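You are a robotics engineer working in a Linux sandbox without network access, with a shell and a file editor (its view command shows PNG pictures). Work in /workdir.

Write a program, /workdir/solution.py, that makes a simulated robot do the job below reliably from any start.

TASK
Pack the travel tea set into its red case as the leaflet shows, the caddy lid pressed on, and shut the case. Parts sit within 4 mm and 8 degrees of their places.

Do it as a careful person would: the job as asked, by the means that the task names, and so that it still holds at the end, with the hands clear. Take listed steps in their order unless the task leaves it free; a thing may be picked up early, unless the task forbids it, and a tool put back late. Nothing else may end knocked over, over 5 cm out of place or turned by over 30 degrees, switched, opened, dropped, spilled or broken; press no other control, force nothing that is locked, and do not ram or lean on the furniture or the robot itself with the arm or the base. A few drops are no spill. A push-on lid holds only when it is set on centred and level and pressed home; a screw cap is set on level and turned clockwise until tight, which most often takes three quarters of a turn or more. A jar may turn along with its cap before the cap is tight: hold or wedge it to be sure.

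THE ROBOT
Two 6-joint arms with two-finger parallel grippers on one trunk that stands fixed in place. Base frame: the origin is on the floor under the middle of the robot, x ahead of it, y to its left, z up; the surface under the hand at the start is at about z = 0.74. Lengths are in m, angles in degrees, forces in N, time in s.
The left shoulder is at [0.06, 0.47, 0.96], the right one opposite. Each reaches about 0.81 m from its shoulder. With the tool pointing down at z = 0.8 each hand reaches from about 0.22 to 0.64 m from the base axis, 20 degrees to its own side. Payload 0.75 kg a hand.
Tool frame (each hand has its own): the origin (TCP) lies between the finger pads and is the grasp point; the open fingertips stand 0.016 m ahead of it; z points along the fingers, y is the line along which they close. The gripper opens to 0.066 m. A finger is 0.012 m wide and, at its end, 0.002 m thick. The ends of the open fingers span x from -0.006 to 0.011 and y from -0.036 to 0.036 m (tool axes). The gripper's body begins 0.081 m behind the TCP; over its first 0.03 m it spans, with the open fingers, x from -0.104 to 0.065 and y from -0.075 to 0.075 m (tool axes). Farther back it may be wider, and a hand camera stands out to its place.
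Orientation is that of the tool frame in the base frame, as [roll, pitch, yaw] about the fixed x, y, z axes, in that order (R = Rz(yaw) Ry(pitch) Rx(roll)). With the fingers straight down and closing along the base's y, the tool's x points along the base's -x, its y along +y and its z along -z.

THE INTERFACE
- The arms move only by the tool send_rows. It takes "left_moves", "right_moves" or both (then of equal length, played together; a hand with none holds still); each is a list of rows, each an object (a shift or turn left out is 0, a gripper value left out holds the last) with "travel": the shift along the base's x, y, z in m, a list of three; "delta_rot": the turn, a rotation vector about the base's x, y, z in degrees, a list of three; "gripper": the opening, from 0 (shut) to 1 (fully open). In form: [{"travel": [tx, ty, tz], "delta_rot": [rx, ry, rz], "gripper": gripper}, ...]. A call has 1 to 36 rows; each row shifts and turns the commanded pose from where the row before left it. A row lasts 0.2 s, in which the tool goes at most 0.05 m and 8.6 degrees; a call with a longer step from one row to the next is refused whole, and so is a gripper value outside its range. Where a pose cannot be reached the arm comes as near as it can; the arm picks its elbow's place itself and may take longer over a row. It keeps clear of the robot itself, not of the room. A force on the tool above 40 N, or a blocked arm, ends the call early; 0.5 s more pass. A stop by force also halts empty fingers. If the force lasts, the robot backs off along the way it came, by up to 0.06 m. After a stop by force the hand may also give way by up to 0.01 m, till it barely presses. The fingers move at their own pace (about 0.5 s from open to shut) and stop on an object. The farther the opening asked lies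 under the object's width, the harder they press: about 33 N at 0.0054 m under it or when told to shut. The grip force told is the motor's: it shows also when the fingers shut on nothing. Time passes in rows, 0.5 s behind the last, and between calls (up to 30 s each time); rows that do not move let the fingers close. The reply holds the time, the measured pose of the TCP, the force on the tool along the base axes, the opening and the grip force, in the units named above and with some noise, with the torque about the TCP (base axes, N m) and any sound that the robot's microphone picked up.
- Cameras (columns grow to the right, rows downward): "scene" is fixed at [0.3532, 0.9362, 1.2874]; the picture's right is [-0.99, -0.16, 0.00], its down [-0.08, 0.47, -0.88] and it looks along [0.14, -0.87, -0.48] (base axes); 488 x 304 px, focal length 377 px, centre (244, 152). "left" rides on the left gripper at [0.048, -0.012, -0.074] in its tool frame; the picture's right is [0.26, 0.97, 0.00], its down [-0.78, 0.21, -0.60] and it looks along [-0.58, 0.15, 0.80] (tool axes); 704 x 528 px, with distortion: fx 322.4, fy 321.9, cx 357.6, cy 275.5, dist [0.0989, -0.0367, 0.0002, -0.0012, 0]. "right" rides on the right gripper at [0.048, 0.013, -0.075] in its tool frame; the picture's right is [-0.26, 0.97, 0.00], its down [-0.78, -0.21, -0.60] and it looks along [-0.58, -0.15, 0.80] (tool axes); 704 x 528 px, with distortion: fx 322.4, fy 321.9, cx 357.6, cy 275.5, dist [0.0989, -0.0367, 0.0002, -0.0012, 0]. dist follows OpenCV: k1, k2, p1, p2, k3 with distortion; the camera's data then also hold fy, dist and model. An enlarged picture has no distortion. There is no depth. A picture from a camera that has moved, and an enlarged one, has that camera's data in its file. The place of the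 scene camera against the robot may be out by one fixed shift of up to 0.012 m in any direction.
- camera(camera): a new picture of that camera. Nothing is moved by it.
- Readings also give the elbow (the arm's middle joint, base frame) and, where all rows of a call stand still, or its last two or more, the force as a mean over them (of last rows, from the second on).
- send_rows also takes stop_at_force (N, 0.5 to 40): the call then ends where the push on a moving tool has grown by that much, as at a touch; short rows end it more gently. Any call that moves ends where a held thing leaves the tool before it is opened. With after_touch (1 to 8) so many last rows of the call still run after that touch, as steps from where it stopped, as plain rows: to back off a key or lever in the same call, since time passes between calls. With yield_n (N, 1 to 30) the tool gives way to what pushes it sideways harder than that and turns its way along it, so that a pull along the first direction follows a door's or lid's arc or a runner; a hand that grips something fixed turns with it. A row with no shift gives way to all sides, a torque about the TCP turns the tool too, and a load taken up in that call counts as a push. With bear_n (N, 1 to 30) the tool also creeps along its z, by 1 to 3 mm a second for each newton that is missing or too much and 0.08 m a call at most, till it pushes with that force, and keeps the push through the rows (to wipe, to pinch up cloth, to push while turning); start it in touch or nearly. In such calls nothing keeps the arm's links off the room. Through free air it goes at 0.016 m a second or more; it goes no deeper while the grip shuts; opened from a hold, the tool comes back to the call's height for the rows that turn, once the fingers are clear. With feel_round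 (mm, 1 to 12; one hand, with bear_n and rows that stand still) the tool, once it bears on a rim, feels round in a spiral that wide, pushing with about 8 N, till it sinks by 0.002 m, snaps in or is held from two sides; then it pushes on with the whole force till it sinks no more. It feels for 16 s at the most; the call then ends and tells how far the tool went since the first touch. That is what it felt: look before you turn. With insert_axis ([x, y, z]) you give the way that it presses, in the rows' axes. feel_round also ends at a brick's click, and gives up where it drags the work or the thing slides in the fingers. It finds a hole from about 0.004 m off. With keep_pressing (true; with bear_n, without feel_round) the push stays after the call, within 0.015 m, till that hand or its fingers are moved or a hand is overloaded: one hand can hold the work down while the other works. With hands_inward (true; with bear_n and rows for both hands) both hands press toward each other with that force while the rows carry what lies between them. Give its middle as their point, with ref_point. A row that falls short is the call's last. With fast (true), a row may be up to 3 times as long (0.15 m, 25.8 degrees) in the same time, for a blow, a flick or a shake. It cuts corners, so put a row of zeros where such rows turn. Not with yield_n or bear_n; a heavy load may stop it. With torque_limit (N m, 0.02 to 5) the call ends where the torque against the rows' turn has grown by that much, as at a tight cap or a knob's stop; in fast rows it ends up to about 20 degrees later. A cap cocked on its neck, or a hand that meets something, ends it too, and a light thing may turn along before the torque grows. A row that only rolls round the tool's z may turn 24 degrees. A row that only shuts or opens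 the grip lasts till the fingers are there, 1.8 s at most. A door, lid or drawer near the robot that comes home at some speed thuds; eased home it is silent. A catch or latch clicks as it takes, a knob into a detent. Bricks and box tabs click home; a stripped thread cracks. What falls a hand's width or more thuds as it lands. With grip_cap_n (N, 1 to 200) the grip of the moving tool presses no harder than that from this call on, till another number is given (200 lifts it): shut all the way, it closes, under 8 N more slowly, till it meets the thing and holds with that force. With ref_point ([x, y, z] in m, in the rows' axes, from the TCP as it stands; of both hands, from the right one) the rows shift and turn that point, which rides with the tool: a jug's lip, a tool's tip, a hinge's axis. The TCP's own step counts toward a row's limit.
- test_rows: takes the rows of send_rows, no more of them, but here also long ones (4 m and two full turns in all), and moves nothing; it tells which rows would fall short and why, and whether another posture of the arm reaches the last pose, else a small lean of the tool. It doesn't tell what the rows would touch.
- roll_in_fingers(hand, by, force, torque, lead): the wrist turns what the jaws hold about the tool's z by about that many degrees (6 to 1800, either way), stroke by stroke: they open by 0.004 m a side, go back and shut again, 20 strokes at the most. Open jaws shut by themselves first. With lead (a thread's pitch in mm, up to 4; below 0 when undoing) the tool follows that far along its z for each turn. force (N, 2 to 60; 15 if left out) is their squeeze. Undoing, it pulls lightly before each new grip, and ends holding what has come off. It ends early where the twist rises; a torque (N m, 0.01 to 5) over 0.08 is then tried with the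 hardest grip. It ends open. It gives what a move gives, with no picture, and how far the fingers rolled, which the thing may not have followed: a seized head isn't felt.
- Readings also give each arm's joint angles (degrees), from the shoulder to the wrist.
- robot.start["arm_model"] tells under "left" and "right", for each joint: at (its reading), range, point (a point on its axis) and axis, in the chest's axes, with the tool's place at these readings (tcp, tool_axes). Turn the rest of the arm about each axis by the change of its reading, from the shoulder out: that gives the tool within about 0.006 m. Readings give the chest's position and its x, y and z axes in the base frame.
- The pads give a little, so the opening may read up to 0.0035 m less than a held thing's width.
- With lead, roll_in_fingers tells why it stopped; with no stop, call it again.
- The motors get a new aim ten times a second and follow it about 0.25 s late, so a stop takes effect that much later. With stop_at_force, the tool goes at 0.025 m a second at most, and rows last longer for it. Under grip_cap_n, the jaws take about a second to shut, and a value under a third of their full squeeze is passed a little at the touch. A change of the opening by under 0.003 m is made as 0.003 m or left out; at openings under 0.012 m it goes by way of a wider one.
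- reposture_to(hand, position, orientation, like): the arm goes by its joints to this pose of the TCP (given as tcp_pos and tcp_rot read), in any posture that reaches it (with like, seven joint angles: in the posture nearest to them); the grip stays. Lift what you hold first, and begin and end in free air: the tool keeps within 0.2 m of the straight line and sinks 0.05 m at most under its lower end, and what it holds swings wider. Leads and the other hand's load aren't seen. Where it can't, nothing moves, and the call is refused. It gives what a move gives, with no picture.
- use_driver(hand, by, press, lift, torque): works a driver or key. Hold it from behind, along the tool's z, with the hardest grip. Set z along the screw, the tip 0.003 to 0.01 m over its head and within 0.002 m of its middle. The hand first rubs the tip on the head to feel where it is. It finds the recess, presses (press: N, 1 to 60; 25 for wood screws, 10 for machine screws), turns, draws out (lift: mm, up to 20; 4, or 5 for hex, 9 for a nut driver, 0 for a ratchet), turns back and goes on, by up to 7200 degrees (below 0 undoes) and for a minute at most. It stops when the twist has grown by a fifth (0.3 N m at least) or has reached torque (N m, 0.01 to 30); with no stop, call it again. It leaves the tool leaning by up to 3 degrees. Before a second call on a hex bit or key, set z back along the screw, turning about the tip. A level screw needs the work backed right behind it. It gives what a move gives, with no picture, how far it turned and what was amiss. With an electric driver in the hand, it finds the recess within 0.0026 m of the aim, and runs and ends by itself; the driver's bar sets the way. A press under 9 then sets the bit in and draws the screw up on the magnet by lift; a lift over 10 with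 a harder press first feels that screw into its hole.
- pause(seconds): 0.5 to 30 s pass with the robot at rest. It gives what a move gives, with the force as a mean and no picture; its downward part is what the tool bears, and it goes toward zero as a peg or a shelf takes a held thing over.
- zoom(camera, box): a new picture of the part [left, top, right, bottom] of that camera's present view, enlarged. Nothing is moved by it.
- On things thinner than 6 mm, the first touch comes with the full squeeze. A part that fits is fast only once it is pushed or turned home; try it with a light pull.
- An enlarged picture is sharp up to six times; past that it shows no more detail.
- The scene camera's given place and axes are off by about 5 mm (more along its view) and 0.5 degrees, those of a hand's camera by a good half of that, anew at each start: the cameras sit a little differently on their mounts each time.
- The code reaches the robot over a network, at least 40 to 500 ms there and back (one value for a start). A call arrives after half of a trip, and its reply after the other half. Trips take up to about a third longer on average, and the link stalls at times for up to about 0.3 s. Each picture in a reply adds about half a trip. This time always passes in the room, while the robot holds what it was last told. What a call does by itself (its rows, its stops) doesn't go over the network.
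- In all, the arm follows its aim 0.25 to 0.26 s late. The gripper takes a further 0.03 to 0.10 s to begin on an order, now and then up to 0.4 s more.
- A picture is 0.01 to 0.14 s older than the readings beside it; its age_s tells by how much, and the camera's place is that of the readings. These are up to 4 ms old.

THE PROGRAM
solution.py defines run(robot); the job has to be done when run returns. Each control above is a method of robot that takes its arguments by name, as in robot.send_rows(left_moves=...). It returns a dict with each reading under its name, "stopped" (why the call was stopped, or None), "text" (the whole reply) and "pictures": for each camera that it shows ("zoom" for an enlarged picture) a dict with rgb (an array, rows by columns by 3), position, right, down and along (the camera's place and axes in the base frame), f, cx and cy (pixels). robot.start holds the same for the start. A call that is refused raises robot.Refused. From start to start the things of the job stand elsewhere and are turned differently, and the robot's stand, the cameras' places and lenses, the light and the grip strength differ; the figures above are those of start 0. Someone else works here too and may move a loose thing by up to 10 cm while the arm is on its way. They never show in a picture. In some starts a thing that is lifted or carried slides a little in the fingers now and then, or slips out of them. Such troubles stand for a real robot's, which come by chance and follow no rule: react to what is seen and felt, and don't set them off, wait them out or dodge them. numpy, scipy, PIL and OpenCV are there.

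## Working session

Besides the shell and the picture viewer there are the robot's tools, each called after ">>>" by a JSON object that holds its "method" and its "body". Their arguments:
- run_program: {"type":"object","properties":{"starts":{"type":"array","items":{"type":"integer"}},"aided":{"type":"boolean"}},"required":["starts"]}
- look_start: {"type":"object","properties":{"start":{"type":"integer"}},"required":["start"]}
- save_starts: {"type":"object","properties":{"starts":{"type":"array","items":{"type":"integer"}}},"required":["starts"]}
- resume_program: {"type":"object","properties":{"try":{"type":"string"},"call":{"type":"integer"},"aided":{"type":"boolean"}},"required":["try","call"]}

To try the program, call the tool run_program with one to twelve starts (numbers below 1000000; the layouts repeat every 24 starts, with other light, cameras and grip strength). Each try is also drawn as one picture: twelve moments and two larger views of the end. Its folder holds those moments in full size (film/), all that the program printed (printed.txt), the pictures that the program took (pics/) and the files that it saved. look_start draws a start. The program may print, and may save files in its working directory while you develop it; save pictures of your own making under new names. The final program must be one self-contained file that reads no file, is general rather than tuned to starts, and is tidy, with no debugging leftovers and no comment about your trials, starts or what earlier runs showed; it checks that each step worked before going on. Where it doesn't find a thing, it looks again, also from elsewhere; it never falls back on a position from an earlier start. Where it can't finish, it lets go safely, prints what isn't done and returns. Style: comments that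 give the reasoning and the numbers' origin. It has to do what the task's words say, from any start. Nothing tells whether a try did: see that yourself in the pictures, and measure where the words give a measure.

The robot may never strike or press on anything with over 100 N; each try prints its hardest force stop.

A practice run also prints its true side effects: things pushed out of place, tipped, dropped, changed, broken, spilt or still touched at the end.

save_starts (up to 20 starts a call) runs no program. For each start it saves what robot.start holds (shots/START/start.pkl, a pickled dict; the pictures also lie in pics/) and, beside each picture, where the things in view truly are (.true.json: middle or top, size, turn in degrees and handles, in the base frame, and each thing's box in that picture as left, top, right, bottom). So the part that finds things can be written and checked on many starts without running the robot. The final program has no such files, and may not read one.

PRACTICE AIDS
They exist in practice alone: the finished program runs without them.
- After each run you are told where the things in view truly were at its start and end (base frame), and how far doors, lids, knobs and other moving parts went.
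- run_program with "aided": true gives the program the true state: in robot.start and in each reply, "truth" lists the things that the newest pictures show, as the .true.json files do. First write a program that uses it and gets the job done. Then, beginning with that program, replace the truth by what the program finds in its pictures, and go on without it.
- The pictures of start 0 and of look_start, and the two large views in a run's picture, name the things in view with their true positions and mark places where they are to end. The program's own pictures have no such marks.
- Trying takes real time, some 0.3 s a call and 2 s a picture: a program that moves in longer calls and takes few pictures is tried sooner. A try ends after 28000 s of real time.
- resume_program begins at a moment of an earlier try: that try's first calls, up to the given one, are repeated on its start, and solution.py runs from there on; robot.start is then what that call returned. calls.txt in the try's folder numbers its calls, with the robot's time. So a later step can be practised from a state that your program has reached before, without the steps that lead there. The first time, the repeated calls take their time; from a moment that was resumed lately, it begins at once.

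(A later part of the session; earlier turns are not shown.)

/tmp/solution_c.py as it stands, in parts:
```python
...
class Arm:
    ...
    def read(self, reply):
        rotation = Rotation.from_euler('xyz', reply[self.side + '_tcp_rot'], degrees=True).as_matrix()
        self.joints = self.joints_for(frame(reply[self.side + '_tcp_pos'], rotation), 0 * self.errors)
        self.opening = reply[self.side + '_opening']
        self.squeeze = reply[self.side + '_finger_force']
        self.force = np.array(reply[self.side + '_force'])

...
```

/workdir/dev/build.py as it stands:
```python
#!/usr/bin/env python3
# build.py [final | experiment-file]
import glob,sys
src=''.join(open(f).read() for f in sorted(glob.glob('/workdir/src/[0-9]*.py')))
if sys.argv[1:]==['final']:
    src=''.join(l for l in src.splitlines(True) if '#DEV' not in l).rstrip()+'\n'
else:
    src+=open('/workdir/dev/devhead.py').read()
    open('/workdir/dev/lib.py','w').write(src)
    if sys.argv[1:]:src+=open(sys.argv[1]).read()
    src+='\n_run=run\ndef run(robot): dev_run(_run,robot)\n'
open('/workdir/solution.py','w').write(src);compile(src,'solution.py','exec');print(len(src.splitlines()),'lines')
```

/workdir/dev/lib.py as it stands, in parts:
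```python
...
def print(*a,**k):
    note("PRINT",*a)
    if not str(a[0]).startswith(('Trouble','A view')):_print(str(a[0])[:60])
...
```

```bash
cd /workdir && python3 dev/build.py final && cp solution.py keep/solution_c.py && rm -rf keep/src_c && cp -r src keep/src_c && md5sum solution.py && python3 - <<'EOF'
import ast,builtins,re
src=open('/workdir/solution.py').read();t=ast.parse(src)
defs=[n.name for n in ast.walk(t) if isinstance(n,(ast.FunctionDef,ast.ClassDef))]
print('unused:',[d for d in defs if len(re.findall(r'\b'+d+r'\b',src))<2])
consts=[x.id for n in t.body if isinstance(n,ast.Assign) for tg in n.targets for x in ast.walk(tg) if isinstance(x,ast.Name)]
print('unused consts:',[d for d in consts if len(re.findall(r'\b'+d+r'\b',src))<2])
stored={n.id for n in ast.walk(t) if isinstance(n,ast.Name) and isinstance(n.ctx,ast.Store)}|set(defs)|{a.arg for n in ast.walk(t) if isinstance(n,ast.arguments) for a in n.args+n.kwonlyargs+[x for x in (n.vararg,n.kwarg) if x]}|{(a.asname or a.name) for n in ast.walk(t) if isinstance(n,(ast.Import,ast.ImportFrom)) for a in n.names}|{n.name for n in ast.walk(t) if isinstance(n,ast.ExceptHandler)}
print('undefined:',{n.id for n in ast.walk(t) if isinstance(n,ast.Name) and isinstance(n.ctx,ast.Load)}-stored-set(dir(builtins)))
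EOF
cat dev/chk.py
```

```text
2698 lines
dbd2ec0f683a87cf98286fa178beb11f  solution.py
unused: []
unused consts: []
undefined: set()
"""stdin: per start a line 'START case x y yaw | kind x y z yaw | ...' (mm) -> worst errors"""
import sys, numpy as np
SEAT=dict(pot=(-98,50.7,783),bas=(-98,57.7,798),pl=(-98,57.7,826),jug=(-6,52.7,787),str=(-6,57.7,818),cad=(84,57.7,784),
          sto=(84,57.7,817.5),cl=(84,57.7,818),ton=(-58,-4.4,771),sco=(90,-4.4,771))
for line in sys.stdin:
    if not line.strip(): continue
    items=[i.split() for i in line.split('|')]
    s,_,cx,cy,cw=items[0]; cx,cy,cw=map(float,(cx,cy,cw)); a=np.radians(cw)
    R=np.array([[np.cos(a),np.sin(a)],[-np.sin(a),np.cos(a)]]); out=[]
    for it in items[1:]:
        k=it[0]; v=list(map(float,it[1:])); p=np.r_[R@(np.array(v[:2])-(cx,cy)),v[2]]
        e=min(np.linalg.norm(p-q) for q in ([(x,-64.5,772) for x in(-108,-36,36,108)] if k=='cup' else [SEAT[k]]))
        t=''
        if len(v)>3:
            per=180 if k=='sco' else 360; t='/%.0f°'%((v[3]-cw+per/2)%per-per/2)
        out.append(f'{k} {e:.1f}{t}')
    print(s,' '.join(out))
```

>>> {"method": "run_program", "body": {"starts": [136,137,138,139,140,141,142,143,144,145,146,147]}}

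```text
start 136: the program ran to its end; ended at 1218 s after 851 calls; force stops 0; side effects: none; picture: runs/063_start136/film.png
truly, at the start (base frame, m): tea case middle [0.382, -0.072, 0.756], turned -92.0 degrees; clay teapot middle [0.418, -0.316, 0.769], turned -92.0 degrees; infuser basket middle [0.627, 0.266, 0.762], turned 90.0 degrees; teapot lid middle [0.435, -0.598, 0.752], turned 71.0 degrees; porcelain jug middle [0.316, 0.304, 0.774], turned 7.0 degrees; brass strainer middle [0.37, -0.438, 0.752], turned -7.0 degrees; small tea caddy middle [0.631, 0.172, 0.77], turned 147.0 degrees; caddy stopper middle [0.373, 0.448, 0.75], turned -102.0 degrees; small tea cup middle [0.475, 0.157, 0.758], turned -112.0 degrees; small tea cup middle [0.632, 0.377, 0.758], turned 168.0 degrees; small tea cup middle [0.305, -0.328, 0.758], turned 63.0 degrees; bamboo tongs middle [0.449, 0.414, 0.748], turned -77.0 degrees; bamboo scoop middle [0.288, -0.514, 0.748], turned 65.0 degrees; caddy lid middle [0.738, -0.194, 0.756], turned -3.0 degrees; tea case lid middle [0.575, -0.08, 0.874], turned to 102.0 degrees (shut 0.0, open 102.0)
truly, at the end (base frame, m): tea case middle [0.372, -0.077, 0.756], turned -90.0 degrees; clay teapot middle [0.424, 0.021, 0.783], turned -91.0 degrees; infuser basket middle [0.431, 0.021, 0.798], turned 62.0 degrees; teapot lid middle [0.432, 0.021, 0.826], turned -162.0 degrees; porcelain jug middle [0.425, -0.071, 0.787], turned -91.0 degrees; brass strainer middle [0.431, -0.071, 0.818], turned 36.0 degrees; small tea caddy middle [0.43, -0.16, 0.784], turned 92.0 degrees; small tea cup middle [0.309, -0.042, 0.772], turned -141.0 degrees; small tea cup middle [0.308, 0.031, 0.772], turned 114.0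 degrees; small tea cup middle [0.307, -0.185, 0.772], turned 75.0 degrees; bamboo tongs middle [0.369, -0.02, 0.771], turned -90.0 degrees; bamboo scoop middle [0.37, -0.167, 0.771], turned -90.0 degrees; caddy lid middle [0.43, -0.16, 0.818], turned 96.0 degrees; tea case lid middle [0.37, -0.077, 0.829], turned to -0.0 degrees (shut 0.0, open 102.0)
truly, parts that move: tea case lid turns from 0 (shut) to 102 (open) degrees: 102 at the start, -0 to 102 on the way, -0 at the end
The tea set is packed and the case is shut.

start 137: the program ran to its end; ended at 1960 s after 1075 calls; force stops 0; side effects: none; picture: runs/063_start137/film.png
truly, at the start (base frame, m): tea case middle [0.631, -0.121, 0.756], turned 100.0 degrees; clay teapot middle [0.412, -0.276, 0.769], turned 70.0 degrees; infuser basket middle [0.642, 0.107, 0.762], turned -109.0 degrees; teapot lid middle [0.515, -0.418, 0.752], turned 0.0 degrees; porcelain jug middle [0.403, 0.226, 0.774], turned 44.0 degrees; brass strainer middle [0.765, -0.362, 0.752], turned 41.0 degrees; small tea caddy middle [0.418, 0.046, 0.77], turned 90.0 degrees; caddy stopper middle [0.728, 0.224, 0.75], turned -65.0 degrees; small tea cup middle [0.492, 0.25, 0.758], turned 76.0 degrees; small tea cup middle [0.501, 0.101, 0.758], turned -73.0 degrees; small tea cup middle [0.496, -0.619, 0.758], turned -72.0 degrees; small tea cup middle [0.431, -0.424, 0.758], turned 111.0 degrees; bamboo tongs middle [0.643, 0.287, 0.748], turned -92.0 degrees; tea case lid middle [0.441, -0.153, 0.874], turned to 102.0 degrees (shut 0.0, open 102.0)
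truly, at the end (base frame, m): tea case middle [0.463, -0.139, 0.756], turned -92.0 degrees; clay teapot middle [0.517, -0.043, 0.783], turned -91.0 degrees; infuser basket middle [0.524, -0.043, 0.798], turned -127.0 degrees; teapot lid middle [0.524, -0.043, 0.826], turned -1.0 degrees; porcelain jug middle [0.517, -0.135, 0.787], turned -90.0 degrees; brass strainer middle [0.522, -0.134, 0.818], turned 89.0 degrees; small tea caddy middle [0.52, -0.224, 0.784], turned 131.0 degrees; small tea cup middle [0.4, -0.101, 0.772], turned 3.0 degrees; small tea cup middle [0.403, -0.031, 0.772], turned -87.0 degrees; small tea cup middle [0.395, -0.246, 0.772], turned -16.0 degrees; small tea cup middle [0.397, -0.174, 0.772], turned 139.0 degrees; bamboo tongs middle [0.46, -0.082, 0.771], turned -92.0 degrees; bamboo scoop middle [0.457, -0.229, 0.771], turned 89.0 degrees; caddy lid middle [0.52, -0.224, 0.818], turned -73.0 degrees; tea case lid middle [0.461, -0.139, 0.829], turned to -0.0 degrees (shut 0.0, open 102.0)
truly, parts that move: tea case lid turns from 0 (shut) to 102 (open) degrees: 102 at the start, -0 to 102 on the way, -0 at the end
Trouble: the left arm: stopped in row 4 (left hand): the held thing left the tool; the commanded pose is now the measured one
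The tea set is packed and the case is shut.

start 138: the program ran to its end; ended at 1101 s after 814 calls; force stops 1, the hardest at 40 N; side effects: none; picture: runs/063_start138/film.png
truly, at the start (base frame, m): tea case middle [0.478, 0.0, 0.756], turned -97.0 degrees; clay teapot middle [0.32, -0.269, 0.769], turned 27.0 degrees; infuser basket middle [0.632, 0.248, 0.762], turned -21.0 degrees; teapot lid middle [0.4, -0.499, 0.752], turned -39.0 degrees; porcelain jug middle [0.37, 0.253, 0.774], turned -127.0 degrees; brass strainer middle [0.726, -0.321, 0.752], turned 128.0 degrees; small tea caddy middle [0.35, 0.361, 0.77], turned -102.0 degrees; caddy stopper middle [0.386, 0.493, 0.75], turned -123.0 degrees; small tea cup middle [0.465, 0.271, 0.758], turned -79.0 degrees; small tea cup middle [0.551, 0.26, 0.758], turned -178.0 degrees; small tea cup middle [0.485, -0.255, 0.758], turned -109.0 degrees; small tea cup middle [0.678, -0.228, 0.758], turned 142.0 degrees; bamboo tongs middle [0.607, 0.384, 0.748], turned 131.0 degrees; bamboo scoop middle [0.488, -0.365, 0.748], turned -22.0 degrees; caddy lid middle [0.395, -0.367, 0.756], turned -72.0 degrees; tea case lid middle [0.67, -0.022, 0.874], turned to 102.0 degrees (shut 0.0, open 102.0)
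truly, at the end (base frame, m): tea case middle [0.476, -0.001, 0.756], turned -96.0 degrees; clay teapot middle [0.537, 0.091, 0.783], turned -96.0 degrees; infuser basket middle [0.544, 0.091, 0.798], turned -35.0 degrees; teapot lid middle [0.544, 0.09, 0.826], turned 133.0 degrees; porcelain jug middle [0.53, 0.001, 0.787], turned -96.0 degrees; brass strainer middle [0.535, 0.001, 0.818], turned 160.0 degrees; small tea caddy middle [0.524, -0.091, 0.784], turned -163.0 degrees; small tea cup middle [0.423, 0.113, 0.772], turned -95.0 degrees; small tea cup middle [0.416, 0.043, 0.772], turned 146.0 degrees; small tea cup middle [0.401, -0.102, 0.772], turned -90.0 degrees; bamboo tongs middle [0.479, 0.057, 0.771], turned -96.0 degrees; bamboo scoop middle [0.465, -0.091, 0.771], turned 84.0 degrees; caddy lid middle [0.524, -0.091, 0.818], turned -98.0 degrees
truly, parts that move: tea case lid turns from 0 (shut) to 102 (open) degrees: 102 at the start, 0 to 102 on the way, -0 at the end
The tea set is packed and the case is shut.

start 139: the program ran to its end; ended at 1267 s after 814 calls; force stops 0; side effects: none; picture: runs/063_start139/film.png
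truly, at the start (base frame, m): tea case middle [0.46, -0.11, 0.756], turned -90.0 degrees; clay teapot middle [0.541, -0.466, 0.769], turned -40.0 degrees; infuser basket middle [0.557, 0.33, 0.762], turned -136.0 degrees; teapot lid middle [0.745, -0.326, 0.752], turned 65.0 degrees; porcelain jug middle [0.392, 0.206, 0.774], turned 117.0 degrees; brass strainer middle [0.621, -0.574, 0.752], turned -24.0 degrees; small tea caddy middle [0.426, 0.119, 0.77], turned -168.0 degrees; caddy stopper middle [0.375, 0.349, 0.75], turned -157.0 degrees; small tea cup middle [0.506, 0.112, 0.758], turned 46.0 degrees; small tea cup middle [0.494, 0.205, 0.758], turned -69.0 degrees; small tea cup middle [0.491, -0.366, 0.758], turned -97.0 degrees; small tea cup middle [0.32, -0.337, 0.758], turned 35.0 degrees; bamboo tongs middle [0.608, 0.17, 0.748], turned -86.0 degrees; bamboo scoop middle [0.327, -0.507, 0.748], turned -139.0 degrees; caddy lid middle [0.441, -0.474, 0.756], turned -94.0 degrees; tea case lid middle [0.653, -0.11, 0.874], turned to 102.0 degrees (shut 0.0, open 102.0)
truly, at the end (base frame, m): tea case middle [0.458, -0.111, 0.756], turned -90.0 degrees; clay teapot middle [0.51, -0.014, 0.783], turned -89.0 degrees; infuser basket middle [0.516, -0.013, 0.798], turned 158.0 degrees; teapot lid middle [0.515, -0.013, 0.826], turned 128.0 degrees; porcelain jug middle [0.511, -0.104, 0.787], turned -91.0 degrees; brass strainer middle [0.516, -0.105, 0.818], turned 30.0 degrees; small tea caddy middle [0.516, -0.195, 0.784], turned -153.0 degrees; small tea cup middle [0.395, -0.074, 0.772], turned 3.0 degrees; small tea cup middle [0.396, -0.003, 0.772], turned -89.0 degrees; small tea cup middle [0.394, -0.219, 0.772], turned -67.0 degrees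; bamboo tongs middle [0.455, -0.053, 0.771], turned -90.0 degrees; bamboo scoop middle [0.456, -0.201, 0.771], turned -90.0 degrees; caddy lid middle [0.516, -0.195, 0.818], turned -53.0 degrees; tea case lid middle [0.456, -0.111, 0.829], turned to -0.0 degrees (shut 0.0, open 102.0)
truly, parts that move: tea case lid turns from 0 (shut) to 102 (open) degrees: 102 at the start, -0 to 102 on the way, -0 at the end
Trouble: the jug is not where it was
The tea set is packed and the case is shut.

start 140: the program ran to its end; ended at 1413 s after 821 calls; force stops 0; side effects: none; picture: runs/063_start140/film.png
truly, at the start (base frame, m): tea case middle [0.426, -0.065, 0.756], turned -89.0 degrees; clay teapot middle [0.389, -0.315, 0.769], turned -111.0 degrees; infuser basket middle [0.597, 0.18, 0.762], turned -161.0 degrees; teapot lid middle [0.722, -0.365, 0.752], turned 122.0 degrees; porcelain jug middle [0.29, 0.31, 0.774], turned -8.0 degrees; brass strainer middle [0.331, -0.59, 0.752], turned 13.0 degrees; small tea caddy middle [0.318, 0.186, 0.77], turned 86.0 degrees; caddy stopper middle [0.259, -0.036, 0.75], turned -38.0 degrees; small tea cup middle [0.429, 0.146, 0.758], turned 69.0 degrees; small tea cup middle [0.414, 0.409, 0.758], turned 19.0 degrees; small tea cup middle [0.569, -0.495, 0.758], turned -7.0 degrees; small tea cup middle [0.284, -0.283, 0.758], turned 82.0 degrees; bamboo tongs middle [0.497, 0.246, 0.748], turned 82.0 degrees; bamboo scoop middle [0.553, -0.391, 0.748], turned 100.0 degrees; caddy lid middle [0.405, -0.437, 0.756], turned -176.0 degrees; tea case lid middle [0.619, -0.062, 0.874], turned to 102.0 degrees (shut 0.0, open 102.0)
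truly, at the end (base frame, m): tea case middle [0.427, -0.064, 0.756], turned -88.0 degrees; clay teapot middle [0.476, 0.036, 0.783], turned -88.0 degrees; infuser basket middle [0.484, 0.037, 0.798], turned -170.0 degrees; teapot lid middle [0.483, 0.037, 0.826], turned 170.0 degrees; porcelain jug middle [0.48, -0.056, 0.787], turned -89.0 degrees; brass strainer middle [0.485, -0.056, 0.818], turned 172.0 degrees; small tea caddy middle [0.489, -0.145, 0.784], turned 23.0 degrees; small tea cup middle [0.362, -0.03, 0.772], turned 52.0 degrees; small tea cup middle [0.36, 0.043, 0.772], turned -26.0 degrees; small tea cup middle [0.366, -0.174, 0.772], turned 44.0 degrees; small tea cup middle [0.364, -0.101, 0.772], turned 92.0 degrees; bamboo tongs middle [0.422, -0.006, 0.771], turned -88.0 degrees; bamboo scoop middle [0.425, -0.155, 0.771], turned -88.0 degrees; caddy lid middle [0.489, -0.145, 0.818], turned -136.0 degrees; tea case lid middle [0.425, -0.064, 0.829], turned to -0.0 degrees (shut 0.0, open 102.0)
truly, parts that move: tea case lid turns from 0 (shut) to 102 (open) degrees: 102 at the start, -0 to 102 on the way, -0 at the end
Trouble: the tongs is not where it was
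The tea set is packed and the case is shut.

start 141: the program ran to its end; ended at 1640 s after 937 calls; force stops 0; side effects: none; picture: runs/063_start141/film.png
truly, at the start (base frame, m): tea case middle [0.379, -0.059, 0.756], turned -85.0 degrees; clay teapot middle [0.44, -0.291, 0.769], turned -11.0 degrees; infuser basket middle [0.609, 0.059, 0.762], turned 168.0 degrees; teapot lid middle [0.347, -0.372, 0.752], turned 30.0 degrees; porcelain jug middle [0.379, 0.31, 0.774], turned 36.0 degrees; brass strainer middle [0.515, -0.509, 0.752], turned -151.0 degrees; small tea caddy middle [0.373, 0.206, 0.77], turned 87.0 degrees; caddy stopper middle [0.296, 0.252, 0.75], turned -167.0 degrees; small tea cup middle [0.481, 0.164, 0.758], turned 75.0 degrees; small tea cup middle [0.497, 0.446, 0.758], turned -147.0 degrees; small tea cup middle [0.619, -0.396, 0.758], turned -23.0 degrees; small tea cup middle [0.283, -0.502, 0.758], turned 178.0 degrees; bamboo tongs middle [0.588, 0.173, 0.748], turned -134.0 degrees; bamboo scoop middle [0.528, -0.37, 0.748], turned -81.0 degrees; caddy lid middle [0.369, -0.523, 0.756], turned -134.0 degrees; tea case lid middle [0.571, -0.043, 0.874], turned to 102.0 degrees (shut 0.0, open 102.0)
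truly, at the end (base frame, m): tea case middle [0.384, -0.136, 0.756], turned -90.0 degrees; clay teapot middle [0.435, -0.038, 0.783], turned -91.0 degrees; infuser basket middle [0.443, -0.039, 0.798], turned -163.0 degrees; teapot lid middle [0.443, -0.038, 0.826], turned 160.0 degrees; porcelain jug middle [0.438, -0.13, 0.787], turned -90.0 degrees; brass strainer middle [0.444, -0.13, 0.818], turned -107.0 degrees; small tea caddy middle [0.444, -0.22, 0.784], turned 24.0 degrees; small tea cup middle [0.319, -0.101, 0.772], turned 44.0 degrees; small tea cup middle [0.32, -0.028, 0.772], turned 159.0 degrees; bamboo tongs middle [0.381, -0.079, 0.771], turned -90.0 degrees; bamboo scoop middle [0.381, -0.227, 0.771], turned 90.0 degrees; caddy lid middle [0.444, -0.22, 0.818], turned -76.0 degrees; tea case lid middle [0.382, -0.136, 0.829], turned to -0.0 degrees (shut 0.0, open 102.0)
truly, parts that move: tea case lid turns from 0 (shut) to 102 (open) degrees: 102 at the start, -0 to 102 on the way, -0 at the end
The tea set is packed and the case is shut.

start 142: the program ran to its end; ended at 1147 s after 812 calls; force stops 1, the hardest at 40 N; side effects: none; picture: runs/063_start142/film.png
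truly, at the start (base frame, m): tea case middle [0.419, -0.021, 0.756], turned -81.0 degrees; clay teapot middle [0.443, -0.365, 0.769], turned -28.0 degrees; infuser basket middle [0.566, 0.221, 0.762], turned -60.0 degrees; teapot lid middle [0.68, -0.235, 0.752], turned -131.0 degrees; porcelain jug middle [0.459, 0.281, 0.774], turned 54.0 degrees; brass strainer middle [0.546, -0.336, 0.752], turned 95.0 degrees; small tea caddy middle [0.335, 0.28, 0.77], turned 159.0 degrees; caddy stopper middle [0.57, 0.462, 0.75], turned -88.0 degrees; small tea cup middle [0.473, 0.508, 0.758], turned 41.0 degrees; small tea cup middle [0.36, 0.397, 0.758], turned 1.0 degrees; small tea cup middle [0.324, -0.254, 0.758], turned -98.0 degrees; small tea cup middle [0.333, -0.331, 0.758], turned -108.0 degrees; bamboo tongs middle [0.494, 0.353, 0.748], turned 178.0 degrees; bamboo scoop middle [0.627, -0.403, 0.748], turned 2.0 degrees; caddy lid middle [0.336, -0.466, 0.756], turned -71.0 degrees; tea case lid middle [0.61, 0.009, 0.874], turned to 102.0 degrees (shut 0.0, open 102.0)
truly, at the end (base frame, m): tea case middle [0.416, -0.028, 0.756], turned -80.0 degrees; clay teapot middle [0.45, 0.078, 0.783], turned -80.0 degrees; infuser basket middle [0.457, 0.079, 0.798], turned -67.0 degrees; teapot lid middle [0.457, 0.079, 0.826], turned -106.0 degrees; porcelain jug middle [0.466, -0.013, 0.787], turned -81.0 degrees; brass strainer middle [0.471, -0.012, 0.818], turned 131.0 degrees; small tea caddy middle [0.488, -0.1, 0.784], turned 162.0 degrees; small tea cup middle [0.334, 0.069, 0.772], turned -22.0 degrees; small tea cup middle [0.347, -0.002, 0.772], turned -49.0 degrees; bamboo tongs middle [0.401, 0.028, 0.771], turned -80.0 degrees; bamboo scoop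 middle [0.427, -0.118, 0.771], turned 100.0 degrees; caddy lid middle [0.488, -0.1, 0.818], turned 50.0 degrees
truly, parts that move: tea case lid turns from 0 (shut) to 102 (open) degrees: 102 at the start, -0 to 102 on the way, -0 at the end
Trouble: the teapot is not where it was
The tea set is packed and the case is shut.

start 143: the program ran to its end; ended at 1322 s after 782 calls; force stops 0; side effects: none; picture: runs/063_start143/film.png
truly, at the start (base frame, m): tea case middle [0.431, 0.003, 0.756], turned -97.0 degrees; clay teapot middle [0.369, -0.255, 0.769], turned -85.0 degrees; infuser basket middle [0.36, 0.258, 0.762], turned -93.0 degrees; teapot lid middle [0.518, -0.483, 0.752], turned -49.0 degrees; porcelain jug middle [0.457, 0.495, 0.774], turned 3.0 degrees; brass strainer middle [0.647, -0.206, 0.752], turned -3.0 degrees; small tea caddy middle [0.3, 0.372, 0.77], turned 168.0 degrees; caddy stopper middle [0.41, 0.38, 0.75], turned 127.0 degrees; small tea cup middle [0.451, 0.253, 0.758], turned -145.0 degrees; small tea cup middle [0.621, 0.434, 0.758], turned 14.0 degrees; small tea cup middle [0.521, -0.274, 0.758], turned -64.0 degrees; small tea cup middle [0.423, -0.364, 0.758], turned -63.0 degrees; bamboo tongs middle [0.596, 0.227, 0.748], turned -23.0 degrees; bamboo scoop middle [0.599, -0.37, 0.748], turned -90.0 degrees; caddy lid middle [0.41, -0.461, 0.756], turned -21.0 degrees; tea case lid middle [0.623, -0.022, 0.874], turned to 102.0 degrees (shut 0.0, open 102.0)
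truly, at the end (base frame, m): tea case middle [0.429, 0.004, 0.756], turned -98.0 degrees; clay teapot middle [0.493, 0.095, 0.783], turned -100.0 degrees; infuser basket middle [0.501, 0.093, 0.798], turned -97.0 degrees; teapot lid middle [0.5, 0.092, 0.826], turned 62.0 degrees; porcelain jug middle [0.482, 0.004, 0.787], turned -98.0 degrees; brass strainer middle [0.487, 0.003, 0.818], turned -47.0 degrees; small tea caddy middle [0.477, -0.086, 0.784], turned -116.0 degrees; small tea cup middle [0.37, 0.047, 0.772], turned -172.0 degrees; small tea cup middle [0.38, 0.12, 0.772], turned -27.0 degrees; small tea cup middle [0.361, -0.024, 0.772], turned -31.0 degrees; bamboo tongs middle [0.434, 0.063, 0.771], turned -98.0 degrees; bamboo scoop middle [0.416, -0.085, 0.771], turned -98.0 degrees; caddy lid middle [0.477, -0.086, 0.818], turned 29.0 degrees
truly, parts that move: tea case lid turns from 0 (shut) to 102 (open) degrees: 102 at the start, 0 to 102 on the way, -0 at the end
Trouble: the caddy is not where it was
The tea set is packed and the case is shut.

start 144: the program ran to its end; ended at 1420 s after 841 calls; force stops 0; side effects: none; picture: runs/063_start144/film.png
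truly, at the start (base frame, m): tea case middle [0.438, -0.104, 0.756], turned -96.0 degrees; clay teapot middle [0.518, -0.385, 0.769], turned 83.0 degrees; infuser basket middle [0.633, 0.264, 0.762], turned -30.0 degrees; porcelain jug middle [0.423, 0.277, 0.774], turned -10.0 degrees; brass strainer middle [0.537, -0.533, 0.752], turned -65.0 degrees; small tea caddy middle [0.355, 0.192, 0.77], turned 179.0 degrees; caddy stopper middle [0.554, 0.441, 0.75], turned -139.0 degrees; small tea cup middle [0.529, 0.155, 0.758], turned -111.0 degrees; small tea cup middle [0.538, 0.291, 0.758], turned -4.0 degrees; small tea cup middle [0.403, -0.448, 0.758], turned 43.0 degrees; small tea cup middle [0.362, -0.351, 0.758], turned 74.0 degrees; bamboo tongs middle [0.412, 0.387, 0.748], turned -5.0 degrees; bamboo scoop middle [0.639, -0.421, 0.748], turned 52.0 degrees; caddy lid middle [0.336, -0.537, 0.756], turned 107.0 degrees; tea case lid middle [0.631, -0.123, 0.874], turned to 102.0 degrees (shut 0.0, open 102.0)
truly, at the end (base frame, m): tea case middle [0.396, -0.081, 0.756], turned -91.0 degrees; clay teapot middle [0.449, 0.016, 0.783], turned -91.0 degrees; infuser basket middle [0.457, 0.015, 0.798], turned -59.0 degrees; teapot lid middle [0.457, 0.014, 0.826], turned -23.0 degrees; porcelain jug middle [0.448, -0.075, 0.787], turned -92.0 degrees; brass strainer middle [0.453, -0.076, 0.818], turned -13.0 degrees; small tea caddy middle [0.452, -0.166, 0.784], turned 111.0 degrees; small tea cup middle [0.332, -0.044, 0.772], turned -138.0 degrees; small tea cup middle [0.334, 0.029, 0.772], turned -48.0 degrees; small tea cup middle [0.328, -0.189, 0.772], turned 91.0 degrees; small tea cup middle [0.33, -0.116, 0.772], turned 97.0 degrees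; bamboo tongs middle [0.394, -0.024, 0.771], turned -91.0 degrees; bamboo scoop middle [0.389, -0.172, 0.771], turned 89.0 degrees; caddy lid middle [0.452, -0.166, 0.818], turned 66.0 degrees; tea case lid middle [0.393, -0.081, 0.829], turned to -0.0 degrees (shut 0.0, open 102.0)
truly, parts that move: tea case lid turns from 0 (shut) to 102 (open) degrees: 102 at the start, -0 to 102 on the way, -0 at the end
The tea set is packed and the case is shut.

start 145: the program ran to its end; ended at 1320 s after 935 calls; force stops 0; side effects: none; picture: runs/063_start145/film.png
truly, at the start (base frame, m): tea case middle [0.489, -0.226, 0.756], turned -86.0 degrees; clay teapot middle [0.329, -0.45, 0.769], turned -64.0 degrees; infuser basket middle [0.62, -0.006, 0.762], turned 65.0 degrees; porcelain jug middle [0.483, 0.105, 0.774], turned 81.0 degrees; brass strainer middle [0.463, -0.445, 0.752], turned -99.0 degrees; small tea caddy middle [0.451, 0.212, 0.77], turned -26.0 degrees; caddy stopper middle [0.632, 0.122, 0.75], turned -132.0 degrees; small tea cup middle [0.524, 0.012, 0.758], turned 169.0 degrees; small tea cup middle [0.341, 0.219, 0.758], turned 120.0 degrees; small tea cup middle [0.687, -0.476, 0.758], turned 120.0 degrees; small tea cup middle [0.498, -0.636, 0.758], turned -1.0 degrees; bamboo tongs middle [0.566, 0.241, 0.748], turned -103.0 degrees; bamboo scoop middle [0.593, -0.458, 0.748], turned -134.0 degrees; caddy lid middle [0.364, -0.585, 0.756], turned 14.0 degrees; tea case lid middle [0.682, -0.213, 0.874], turned to 102.0 degrees (shut 0.0, open 102.0)
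truly, at the end (base frame, m): tea case middle [0.447, -0.217, 0.756], turned -80.0 degrees; clay teapot middle [0.481, -0.112, 0.783], turned -81.0 degrees; infuser basket middle [0.488, -0.11, 0.798], turned 116.0 degrees; teapot lid middle [0.488, -0.11, 0.826], turned -40.0 degrees; porcelain jug middle [0.498, -0.203, 0.787], turned -76.0 degrees; brass strainer middle [0.503, -0.203, 0.818], turned -37.0 degrees; small tea caddy middle [0.519, -0.29, 0.784], turned -78.0 degrees; small tea cup middle [0.366, -0.121, 0.772], turned 44.0 degrees; small tea cup middle [0.401, -0.334, 0.772], turned 72.0 degrees; bamboo tongs middle [0.435, -0.161, 0.771], turned -80.0 degrees; bamboo scoop middle [0.46, -0.308, 0.771], turned -80.0 degrees; caddy lid middle [0.519, -0.29, 0.818], turned 123.0 degrees; tea case lid middle [0.445, -0.218, 0.829], turned to -0.0 degrees (shut 0.0, open 102.0)
truly, parts that move: tea case lid turns from 0 (shut) to 102 (open) degrees: 102 at the start, -0 to 102 on the way, -0 at the end
Trouble: the right arm: stopped in row 6 (right hand): the held thing left the tool; the commanded pose is now the measured one
Trouble: the strainer is not where it was
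The tea set is packed and the case is shut.

start 146: the program ran to its end; ended at 1310 s after 886 calls; force stops 0; side effects: none; picture: runs/063_start146/film.png
truly, at the start (base frame, m): tea case middle [0.499, 0.003, 0.756], turned -86.0 degrees; clay teapot middle [0.389, -0.323, 0.769], turned 177.0 degrees; infuser basket middle [0.61, 0.214, 0.762], turned -5.0 degrees; teapot lid middle [0.377, -0.505, 0.752], turned -14.0 degrees; porcelain jug middle [0.334, 0.23, 0.774], turned -93.0 degrees; brass strainer middle [0.535, -0.277, 0.752], turned -8.0 degrees; small tea caddy middle [0.421, 0.275, 0.77], turned -134.0 degrees; caddy stopper middle [0.595, 0.461, 0.75], turned 58.0 degrees; small tea cup middle [0.611, 0.308, 0.758], turned 39.0 degrees; small tea cup middle [0.529, 0.306, 0.758], turned 7.0 degrees; small tea cup middle [0.645, -0.236, 0.758], turned -156.0 degrees; small tea cup middle [0.476, -0.372, 0.758], turned 43.0 degrees; bamboo tongs middle [0.42, 0.399, 0.748], turned 14.0 degrees; bamboo scoop middle [0.623, -0.378, 0.748], turned -74.0 degrees; caddy lid middle [0.421, -0.234, 0.756], turned 149.0 degrees; tea case lid middle [0.692, 0.015, 0.874], turned to 102.0 degrees (shut 0.0, open 102.0)
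truly, at the end (base frame, m): tea case middle [0.399, -0.022, 0.756], turned -89.0 degrees; clay teapot middle [0.45, 0.077, 0.783], turned -88.0 degrees; infuser basket middle [0.457, 0.078, 0.798], turned -8.0 degrees; teapot lid middle [0.458, 0.079, 0.826], turned -7.0 degrees; porcelain jug middle [0.453, -0.016, 0.787], turned -91.0 degrees; brass strainer middle [0.458, -0.016, 0.818], turned 18.0 degrees; small tea caddy middle [0.459, -0.104, 0.784], turned 149.0 degrees; small tea cup middle [0.334, 0.086, 0.772], turned -6.0 degrees; small tea cup middle [0.335, 0.015, 0.772], turned -34.0 degrees; small tea cup middle [0.336, -0.131, 0.772], turned 79.0 degrees; bamboo tongs middle [0.394, 0.037, 0.771], turned -90.0 degrees; bamboo scoop middle [0.396, -0.113, 0.771], turned 91.0 degrees; caddy lid middle [0.459, -0.104, 0.818], turned 159.0 degrees
truly, parts that move: tea case lid turns from 0 (shut) to 102 (open) degrees: 102 at the start, -0 to 102 on the way, -0 at the end
Trouble: the left arm: stopped in row 13 (left hand): the held thing left the tool; the commanded pose is now the measured one
Trouble: the jug is not where it was
Trouble: the cup 3 is not where it was
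The tea set is packed and the case is shut.

start 147: the program ran to its end; ended at 1096 s after 775 calls; force stops 0; side effects: none; picture: runs/063_start147/film.png
truly, at the start (base frame, m): tea case middle [0.418, -0.01, 0.756], turned -83.0 degrees; clay teapot middle [0.318, -0.262, 0.769], turned 133.0 degrees; infuser basket middle [0.519, 0.233, 0.762], turned 35.0 degrees; teapot lid middle [0.43, -0.478, 0.752], turned -77.0 degrees; porcelain jug middle [0.287, 0.306, 0.774], turned -58.0 degrees; brass strainer middle [0.413, -0.287, 0.752], turned 9.0 degrees; small tea caddy middle [0.338, 0.21, 0.77], turned 151.0 degrees; caddy stopper middle [0.503, 0.495, 0.75], turned 53.0 degrees; small tea cup middle [0.381, 0.295, 0.758], turned -63.0 degrees; small tea cup middle [0.383, 0.444, 0.758], turned 40.0 degrees; small tea cup middle [0.547, -0.24, 0.758], turned 8.0 degrees; small tea cup middle [0.298, -0.41, 0.758], turned 46.0 degrees; bamboo tongs middle [0.585, 0.484, 0.748], turned 91.0 degrees; bamboo scoop middle [0.7, -0.268, 0.748], turned 127.0 degrees; caddy lid middle [0.486, -0.399, 0.756], turned -22.0 degrees; tea case lid middle [0.61, 0.012, 0.874], turned to 102.0 degrees (shut 0.0, open 102.0)
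truly, at the end (base frame, m): tea case middle [0.416, -0.01, 0.756], turned -84.0 degrees; clay teapot middle [0.457, 0.093, 0.783], turned -83.0 degrees; infuser basket middle [0.464, 0.095, 0.798], turned 13.0 degrees; teapot lid middle [0.465, 0.096, 0.826], turned 44.0 degrees; porcelain jug middle [0.468, 0.001, 0.787], turned -85.0 degrees; brass strainer middle [0.474, 0.002, 0.818], turned 80.0 degrees; small tea caddy middle [0.483, -0.088, 0.784], turned 96.0 degrees; small tea cup middle [0.348, 0.02, 0.772], turned -87.0 degrees; small tea cup middle [0.34, 0.091, 0.772], turned -12.0 degrees; small tea cup middle [0.356, -0.053, 0.772], turned 42.0 degrees; bamboo tongs middle [0.407, 0.046, 0.771], turned -84.0 degrees; bamboo scoop middle [0.421, -0.101, 0.771], turned -84.0 degrees; caddy lid middle [0.483, -0.088, 0.818], turned 2.0 degrees
truly, parts that move: tea case lid turns from 0 (shut) to 102 (open) degrees: 102 at the start, -0 to 102 on the way, -0 at the end
The tea set is packed and the case is shut.
```

```bash
cd /workdir && cat > dev/chk063.txt <<'EOF'
136 case 372 -77 -90|pot 424 21 783 -91|bas 431 21 798|pl 432 21 826|jug 425 -71 787 -91|str 431 -71 818|cad 430 -160 784|cup 309 -42 772|cup 308 31 772|cup 307 -185 772|ton 369 -20 771 -90|sco 370 -167 771 -90|cl 430 -160 818
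137 case 463 -139 -92|pot 517 -43 783 -91|bas 524 -43 798|pl 524 -43 826|jug 517 -135 787 -90|str 522 -134 818|cad 520 -224 784|cup 400 -101 772|cup 403 -31 772|cup 395 -246 772|cup 397 -174 772|ton 460 -82 771 -92|sco 457 -229 771 89|cl 520 -224 818
138 case 476 -1 -96|pot 537 91 783 -96|bas 544 91 798|pl 544 90 826|jug 530 1 787 -96|str 535 1 818|cad 524 -91 784|cup 423 113 772|cup 416 43 772|cup 401 -102 772|ton 479 57 771 -96|sco 465 -91 771 84|cl 524 -91 818
139 case 458 -111 -90|pot 510 -14 783 -89|bas 516 -13 798|pl 515 -13 826|jug 511 -104 787 -91|str 516 -105 818|cad 516 -195 784|cup 395 -74 772|cup 396 -3 772|cup 394 -219 772|ton 455 -53 771 -90|sco 456 -201 771 -90|cl 516 -195 818
140 case 427 -64 -88|pot 476 36 783 -88|bas 484 37 798|pl 483 37 826|jug 480 -56 787 -89|str 485 -56 818|cad 489 -145 784|cup 362 -30 772|cup 360 43 772|cup 366 -174 772|cup 364 -101 772|ton 422 -6 771 -88|sco 425 -155 771 -88|cl 489 -145 818
141 case 384 -136 -90|pot 435 -38 783 -91|bas 443 -39 798|pl 443 -38 826|jug 438 -130 787 -90|str 444 -130 818|cad 444 -220 784|cup 319 -101 772|cup 320 -28 772|ton 381 -79 771 -90|sco 381 -227 771 90|cl 444 -220 818
142 case 416 -28 -80|pot 450 78 783 -80|bas 457 79 798|pl 457 79 826|jug 466 -13 787 -81|str 471 -12 818|cad 488 -100 784|cup 334 69 772|cup 347 -2 772|ton 401 28 771 -80|sco 427 -118 771 100|cl 488 -100 818
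143 case 429 4 -98|pot 493 95 783 -100|bas 501 93 798|pl 500 92 826|jug 482 4 787 -98|str 487 3 818|cad 477 -86 784|cup 370 47 772|cup 380 120 772|cup 361 -24 772|ton 434 63 771 -98|sco 416 -85 771 -98|cl 477 -86 818
144 case 396 -81 -91|pot 449 16 783 -91|bas 457 15 798|pl 457 14 826|jug 448 -75 787 -92|str 453 -76 818|cad 452 -166 784|cup 332 -44 772|cup 334 29 772|cup 328 -189 772|cup 330 -116 772|ton 394 -24 771 -91|sco 389 -172 771 89|cl 452 -166 818
145 case 447 -217 -80|pot 481 -112 783 -81|bas 488 -110 798|pl 488 -110 826|jug 498 -203 787 -76|str 503 -203 818|cad 519 -290 784|cup 366 -121 772|cup 401 -334 772|ton 435 -161 771 -80|sco 460 -308 771 -80|cl 519 -290 818
146 case 399 -22 -89|pot 450 77 783 -88|bas 457 78 798|pl 458 79 826|jug 453 -16 787 -91|str 458 -16 818|cad 459 -104 784|cup 334 86 772|cup 335 15 772|cup 336 -131 772|ton 394 37 771 -90|sco 396 -113 771 91|cl 459 -104 818
147 case 416 -10 -84|pot 457 93 783 -83|bas 464 95 798|pl 465 96 826|jug 468 1 787 -85|str 474 2 818|cad 483 -88 784|cup 348 20 772|cup 340 91 772|cup 356 -53 772|ton 407 46 771 -84|sco 421 -101 771 -84|cl 483 -88 818
EOF
python3 dev/chk.py < dev/chk063.txt; cat dev/last3.py dev/stop.py
```

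```text
136 pot 1.3/-1° bas 1.3 pl 2.3 jug 0.3/-1° str 1.3 cad 1.0 cup 1.8 cup 0.5 cup 0.5 ton 1.7/0° sco 2.4/0° cl 1.0
137 pot 0.2/1° bas 0.1 pl 0.1 jug 1.1/2° str 1.5 cad 2.5 cup 0.3 cup 2.3 cup 1.3 cup 1.3 ton 1.3/0° sco 1.6/1° cl 2.5
138 pot 0.4/0° bas 0.7 pl 0.6 jug 1.8/0° str 2.3 cad 0.7 cup 0.2 cup 1.5 cup 0.5 ton 1.3/0° sco 2.9/0° cl 0.7
139 pot 1.6/1° bas 0.3 pl 0.7 jug 1.0/-1° str 0.3 cad 0.3 cup 1.8 cup 2.5 cup 0.5 ton 1.4/0° sco 2.4/0° cl 0.3
140 pot 1.8/0° bas 2.9 pl 2.0 jug 0.6/-1° str 0.5 cad 1.7 cup 0.8 cup 1.8 cup 0.4 cup 1.2 ton 1.4/0° sco 1.2/0° cl 1.7
141 pot 0.3/-1° bas 1.6 pl 1.3 jug 1.3/0° str 2.3 cad 2.3 cup 1.1 cup 0.5 ton 1.7/0° sco 1.7/0° cl 2.3
142 pot 1.3/0° bas 1.3 pl 1.3 jug 0.9/-1° str 0.8 cad 0.9 cup 1.9 cup 1.9 ton 0.7/0° sco 0.7/0° cl 0.9
143 pot 1.0/-2° bas 1.2 pl 1.0 jug 1.4/0° str 1.1 cad 2.8 cup 1.6 cup 0.2 cup 1.6 ton 1.6/0° sco 3.9/0° cl 2.8
144 pot 0.6/0° bas 1.9 pl 2.5 jug 1.2/-1° str 0.8 cad 0.2 cup 0.2 cup 1.1 cup 2.0 cup 0.9 ton 1.8/0° sco 1.5/0° cl 0.2
145 pot 1.1/-1° bas 1.3 pl 1.3 jug 1.1/4° str 1.9 cad 0.7 cup 1.5 cup 1.4 ton 2.4/0° sco 2.3/0° cl 0.7
146 pot 2.0/1° bas 2.3 pl 3.6 jug 1.7/-2° str 1.7 cad 1.3 cup 1.8 cup 2.4 cup 0.4 ton 1.2/-1° sco 1.0/0° cl 1.3
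147 pot 0.9/1° bas 1.7 pl 3.1 jug 0.5/-1° str 1.2 cad 1.0 cup 0.9 cup 0.7 cup 0.6 ton 1.9/0° sco 1.0/0° cl 1.0
import glob,re,sys
from PIL import Image, ImageDraw
ds=sys.argv[2:]
W,H=300,225
m=Image.new('RGB',(6*W,(len(ds)+1)//2*H)); k=0
for d in ds:
    f=sorted(glob.glob(f'/workdir/runs/{sys.argv[1]}_start{d}/pics/*.png'),key=lambda p:int(re.search(r'/(\d+)_[a-z]+\.png',p).group(1)))[-3:]
    for p in f:
        m.paste(Image.open(p).convert('RGB').resize((W,H),Image.LANCZOS),(k%6*W,k//6*H))
        ImageDraw.Draw(m).text((k%6*W+3,k//6*H+3),str(d),fill='yellow'); k+=1
m.save('/tmp/last.png')
"""args: RUN:x:y (caddy's end place, mm). Shows the last picture of the second-last visit to the caddy (the stopper's)."""
import sys, glob, re, json, numpy as np
from PIL import Image, ImageDraw
out=[]
for a in sys.argv[1:]:
    d,x,y=a.split(':'); top=np.array([float(x),float(y),820])/1000
    f=sorted([p for p in glob.glob(f'runs/{d}/pics/*.png') if 'scene' not in p and 'zoom' not in p],key=lambda p:int(re.search(r'/(\d+)_[a-z]+\.png',p).group(1)))
    groups=[]; prev=False
    for p in f:
        j=json.load(open(p[:-3]+'json')); v=top-np.array(j['position']); r=np.linalg.norm(v)
        near=r<0.17 and v@np.array(j['along'])/r>0.9
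        if near:
            if not prev: groups.append([])
            groups[-1].append(p)
        prev=near
    0 and print(d,[(g[0].split('/')[-1][:-4],len(g)) for g in groups][-6:])
    out.append((d,groups))
W,H=352,264
m=Image.new('RGB',(4*W,H*((len(out)+3)//4)))
for i,(d,groups) in enumerate(out):
    p=groups[-2][-1]
    m.paste(Image.open(p).convert('RGB').resize((W,H),Image.LANCZOS),(i%4*W,i//4*H))
    ImageDraw.Draw(m).text((i%4*W+3,i//4*H+3),d+' '+p.split('/')[-1],fill='yellow')
m.save('/tmp/stop.png')
```

```bash
cd /workdir && python3 dev/stop.py $(awk '{s=$1; for(i=1;i<=NF;i++) if($i ~ /\|cad$/) printf "063_start%s:%s:%s ", s, $(i+1), $(i+2)}' dev/chk063.txt) && python3 dev/last3.py 063 136 138 139 141 142 143 145 146 147
```

```text
(no output)
```

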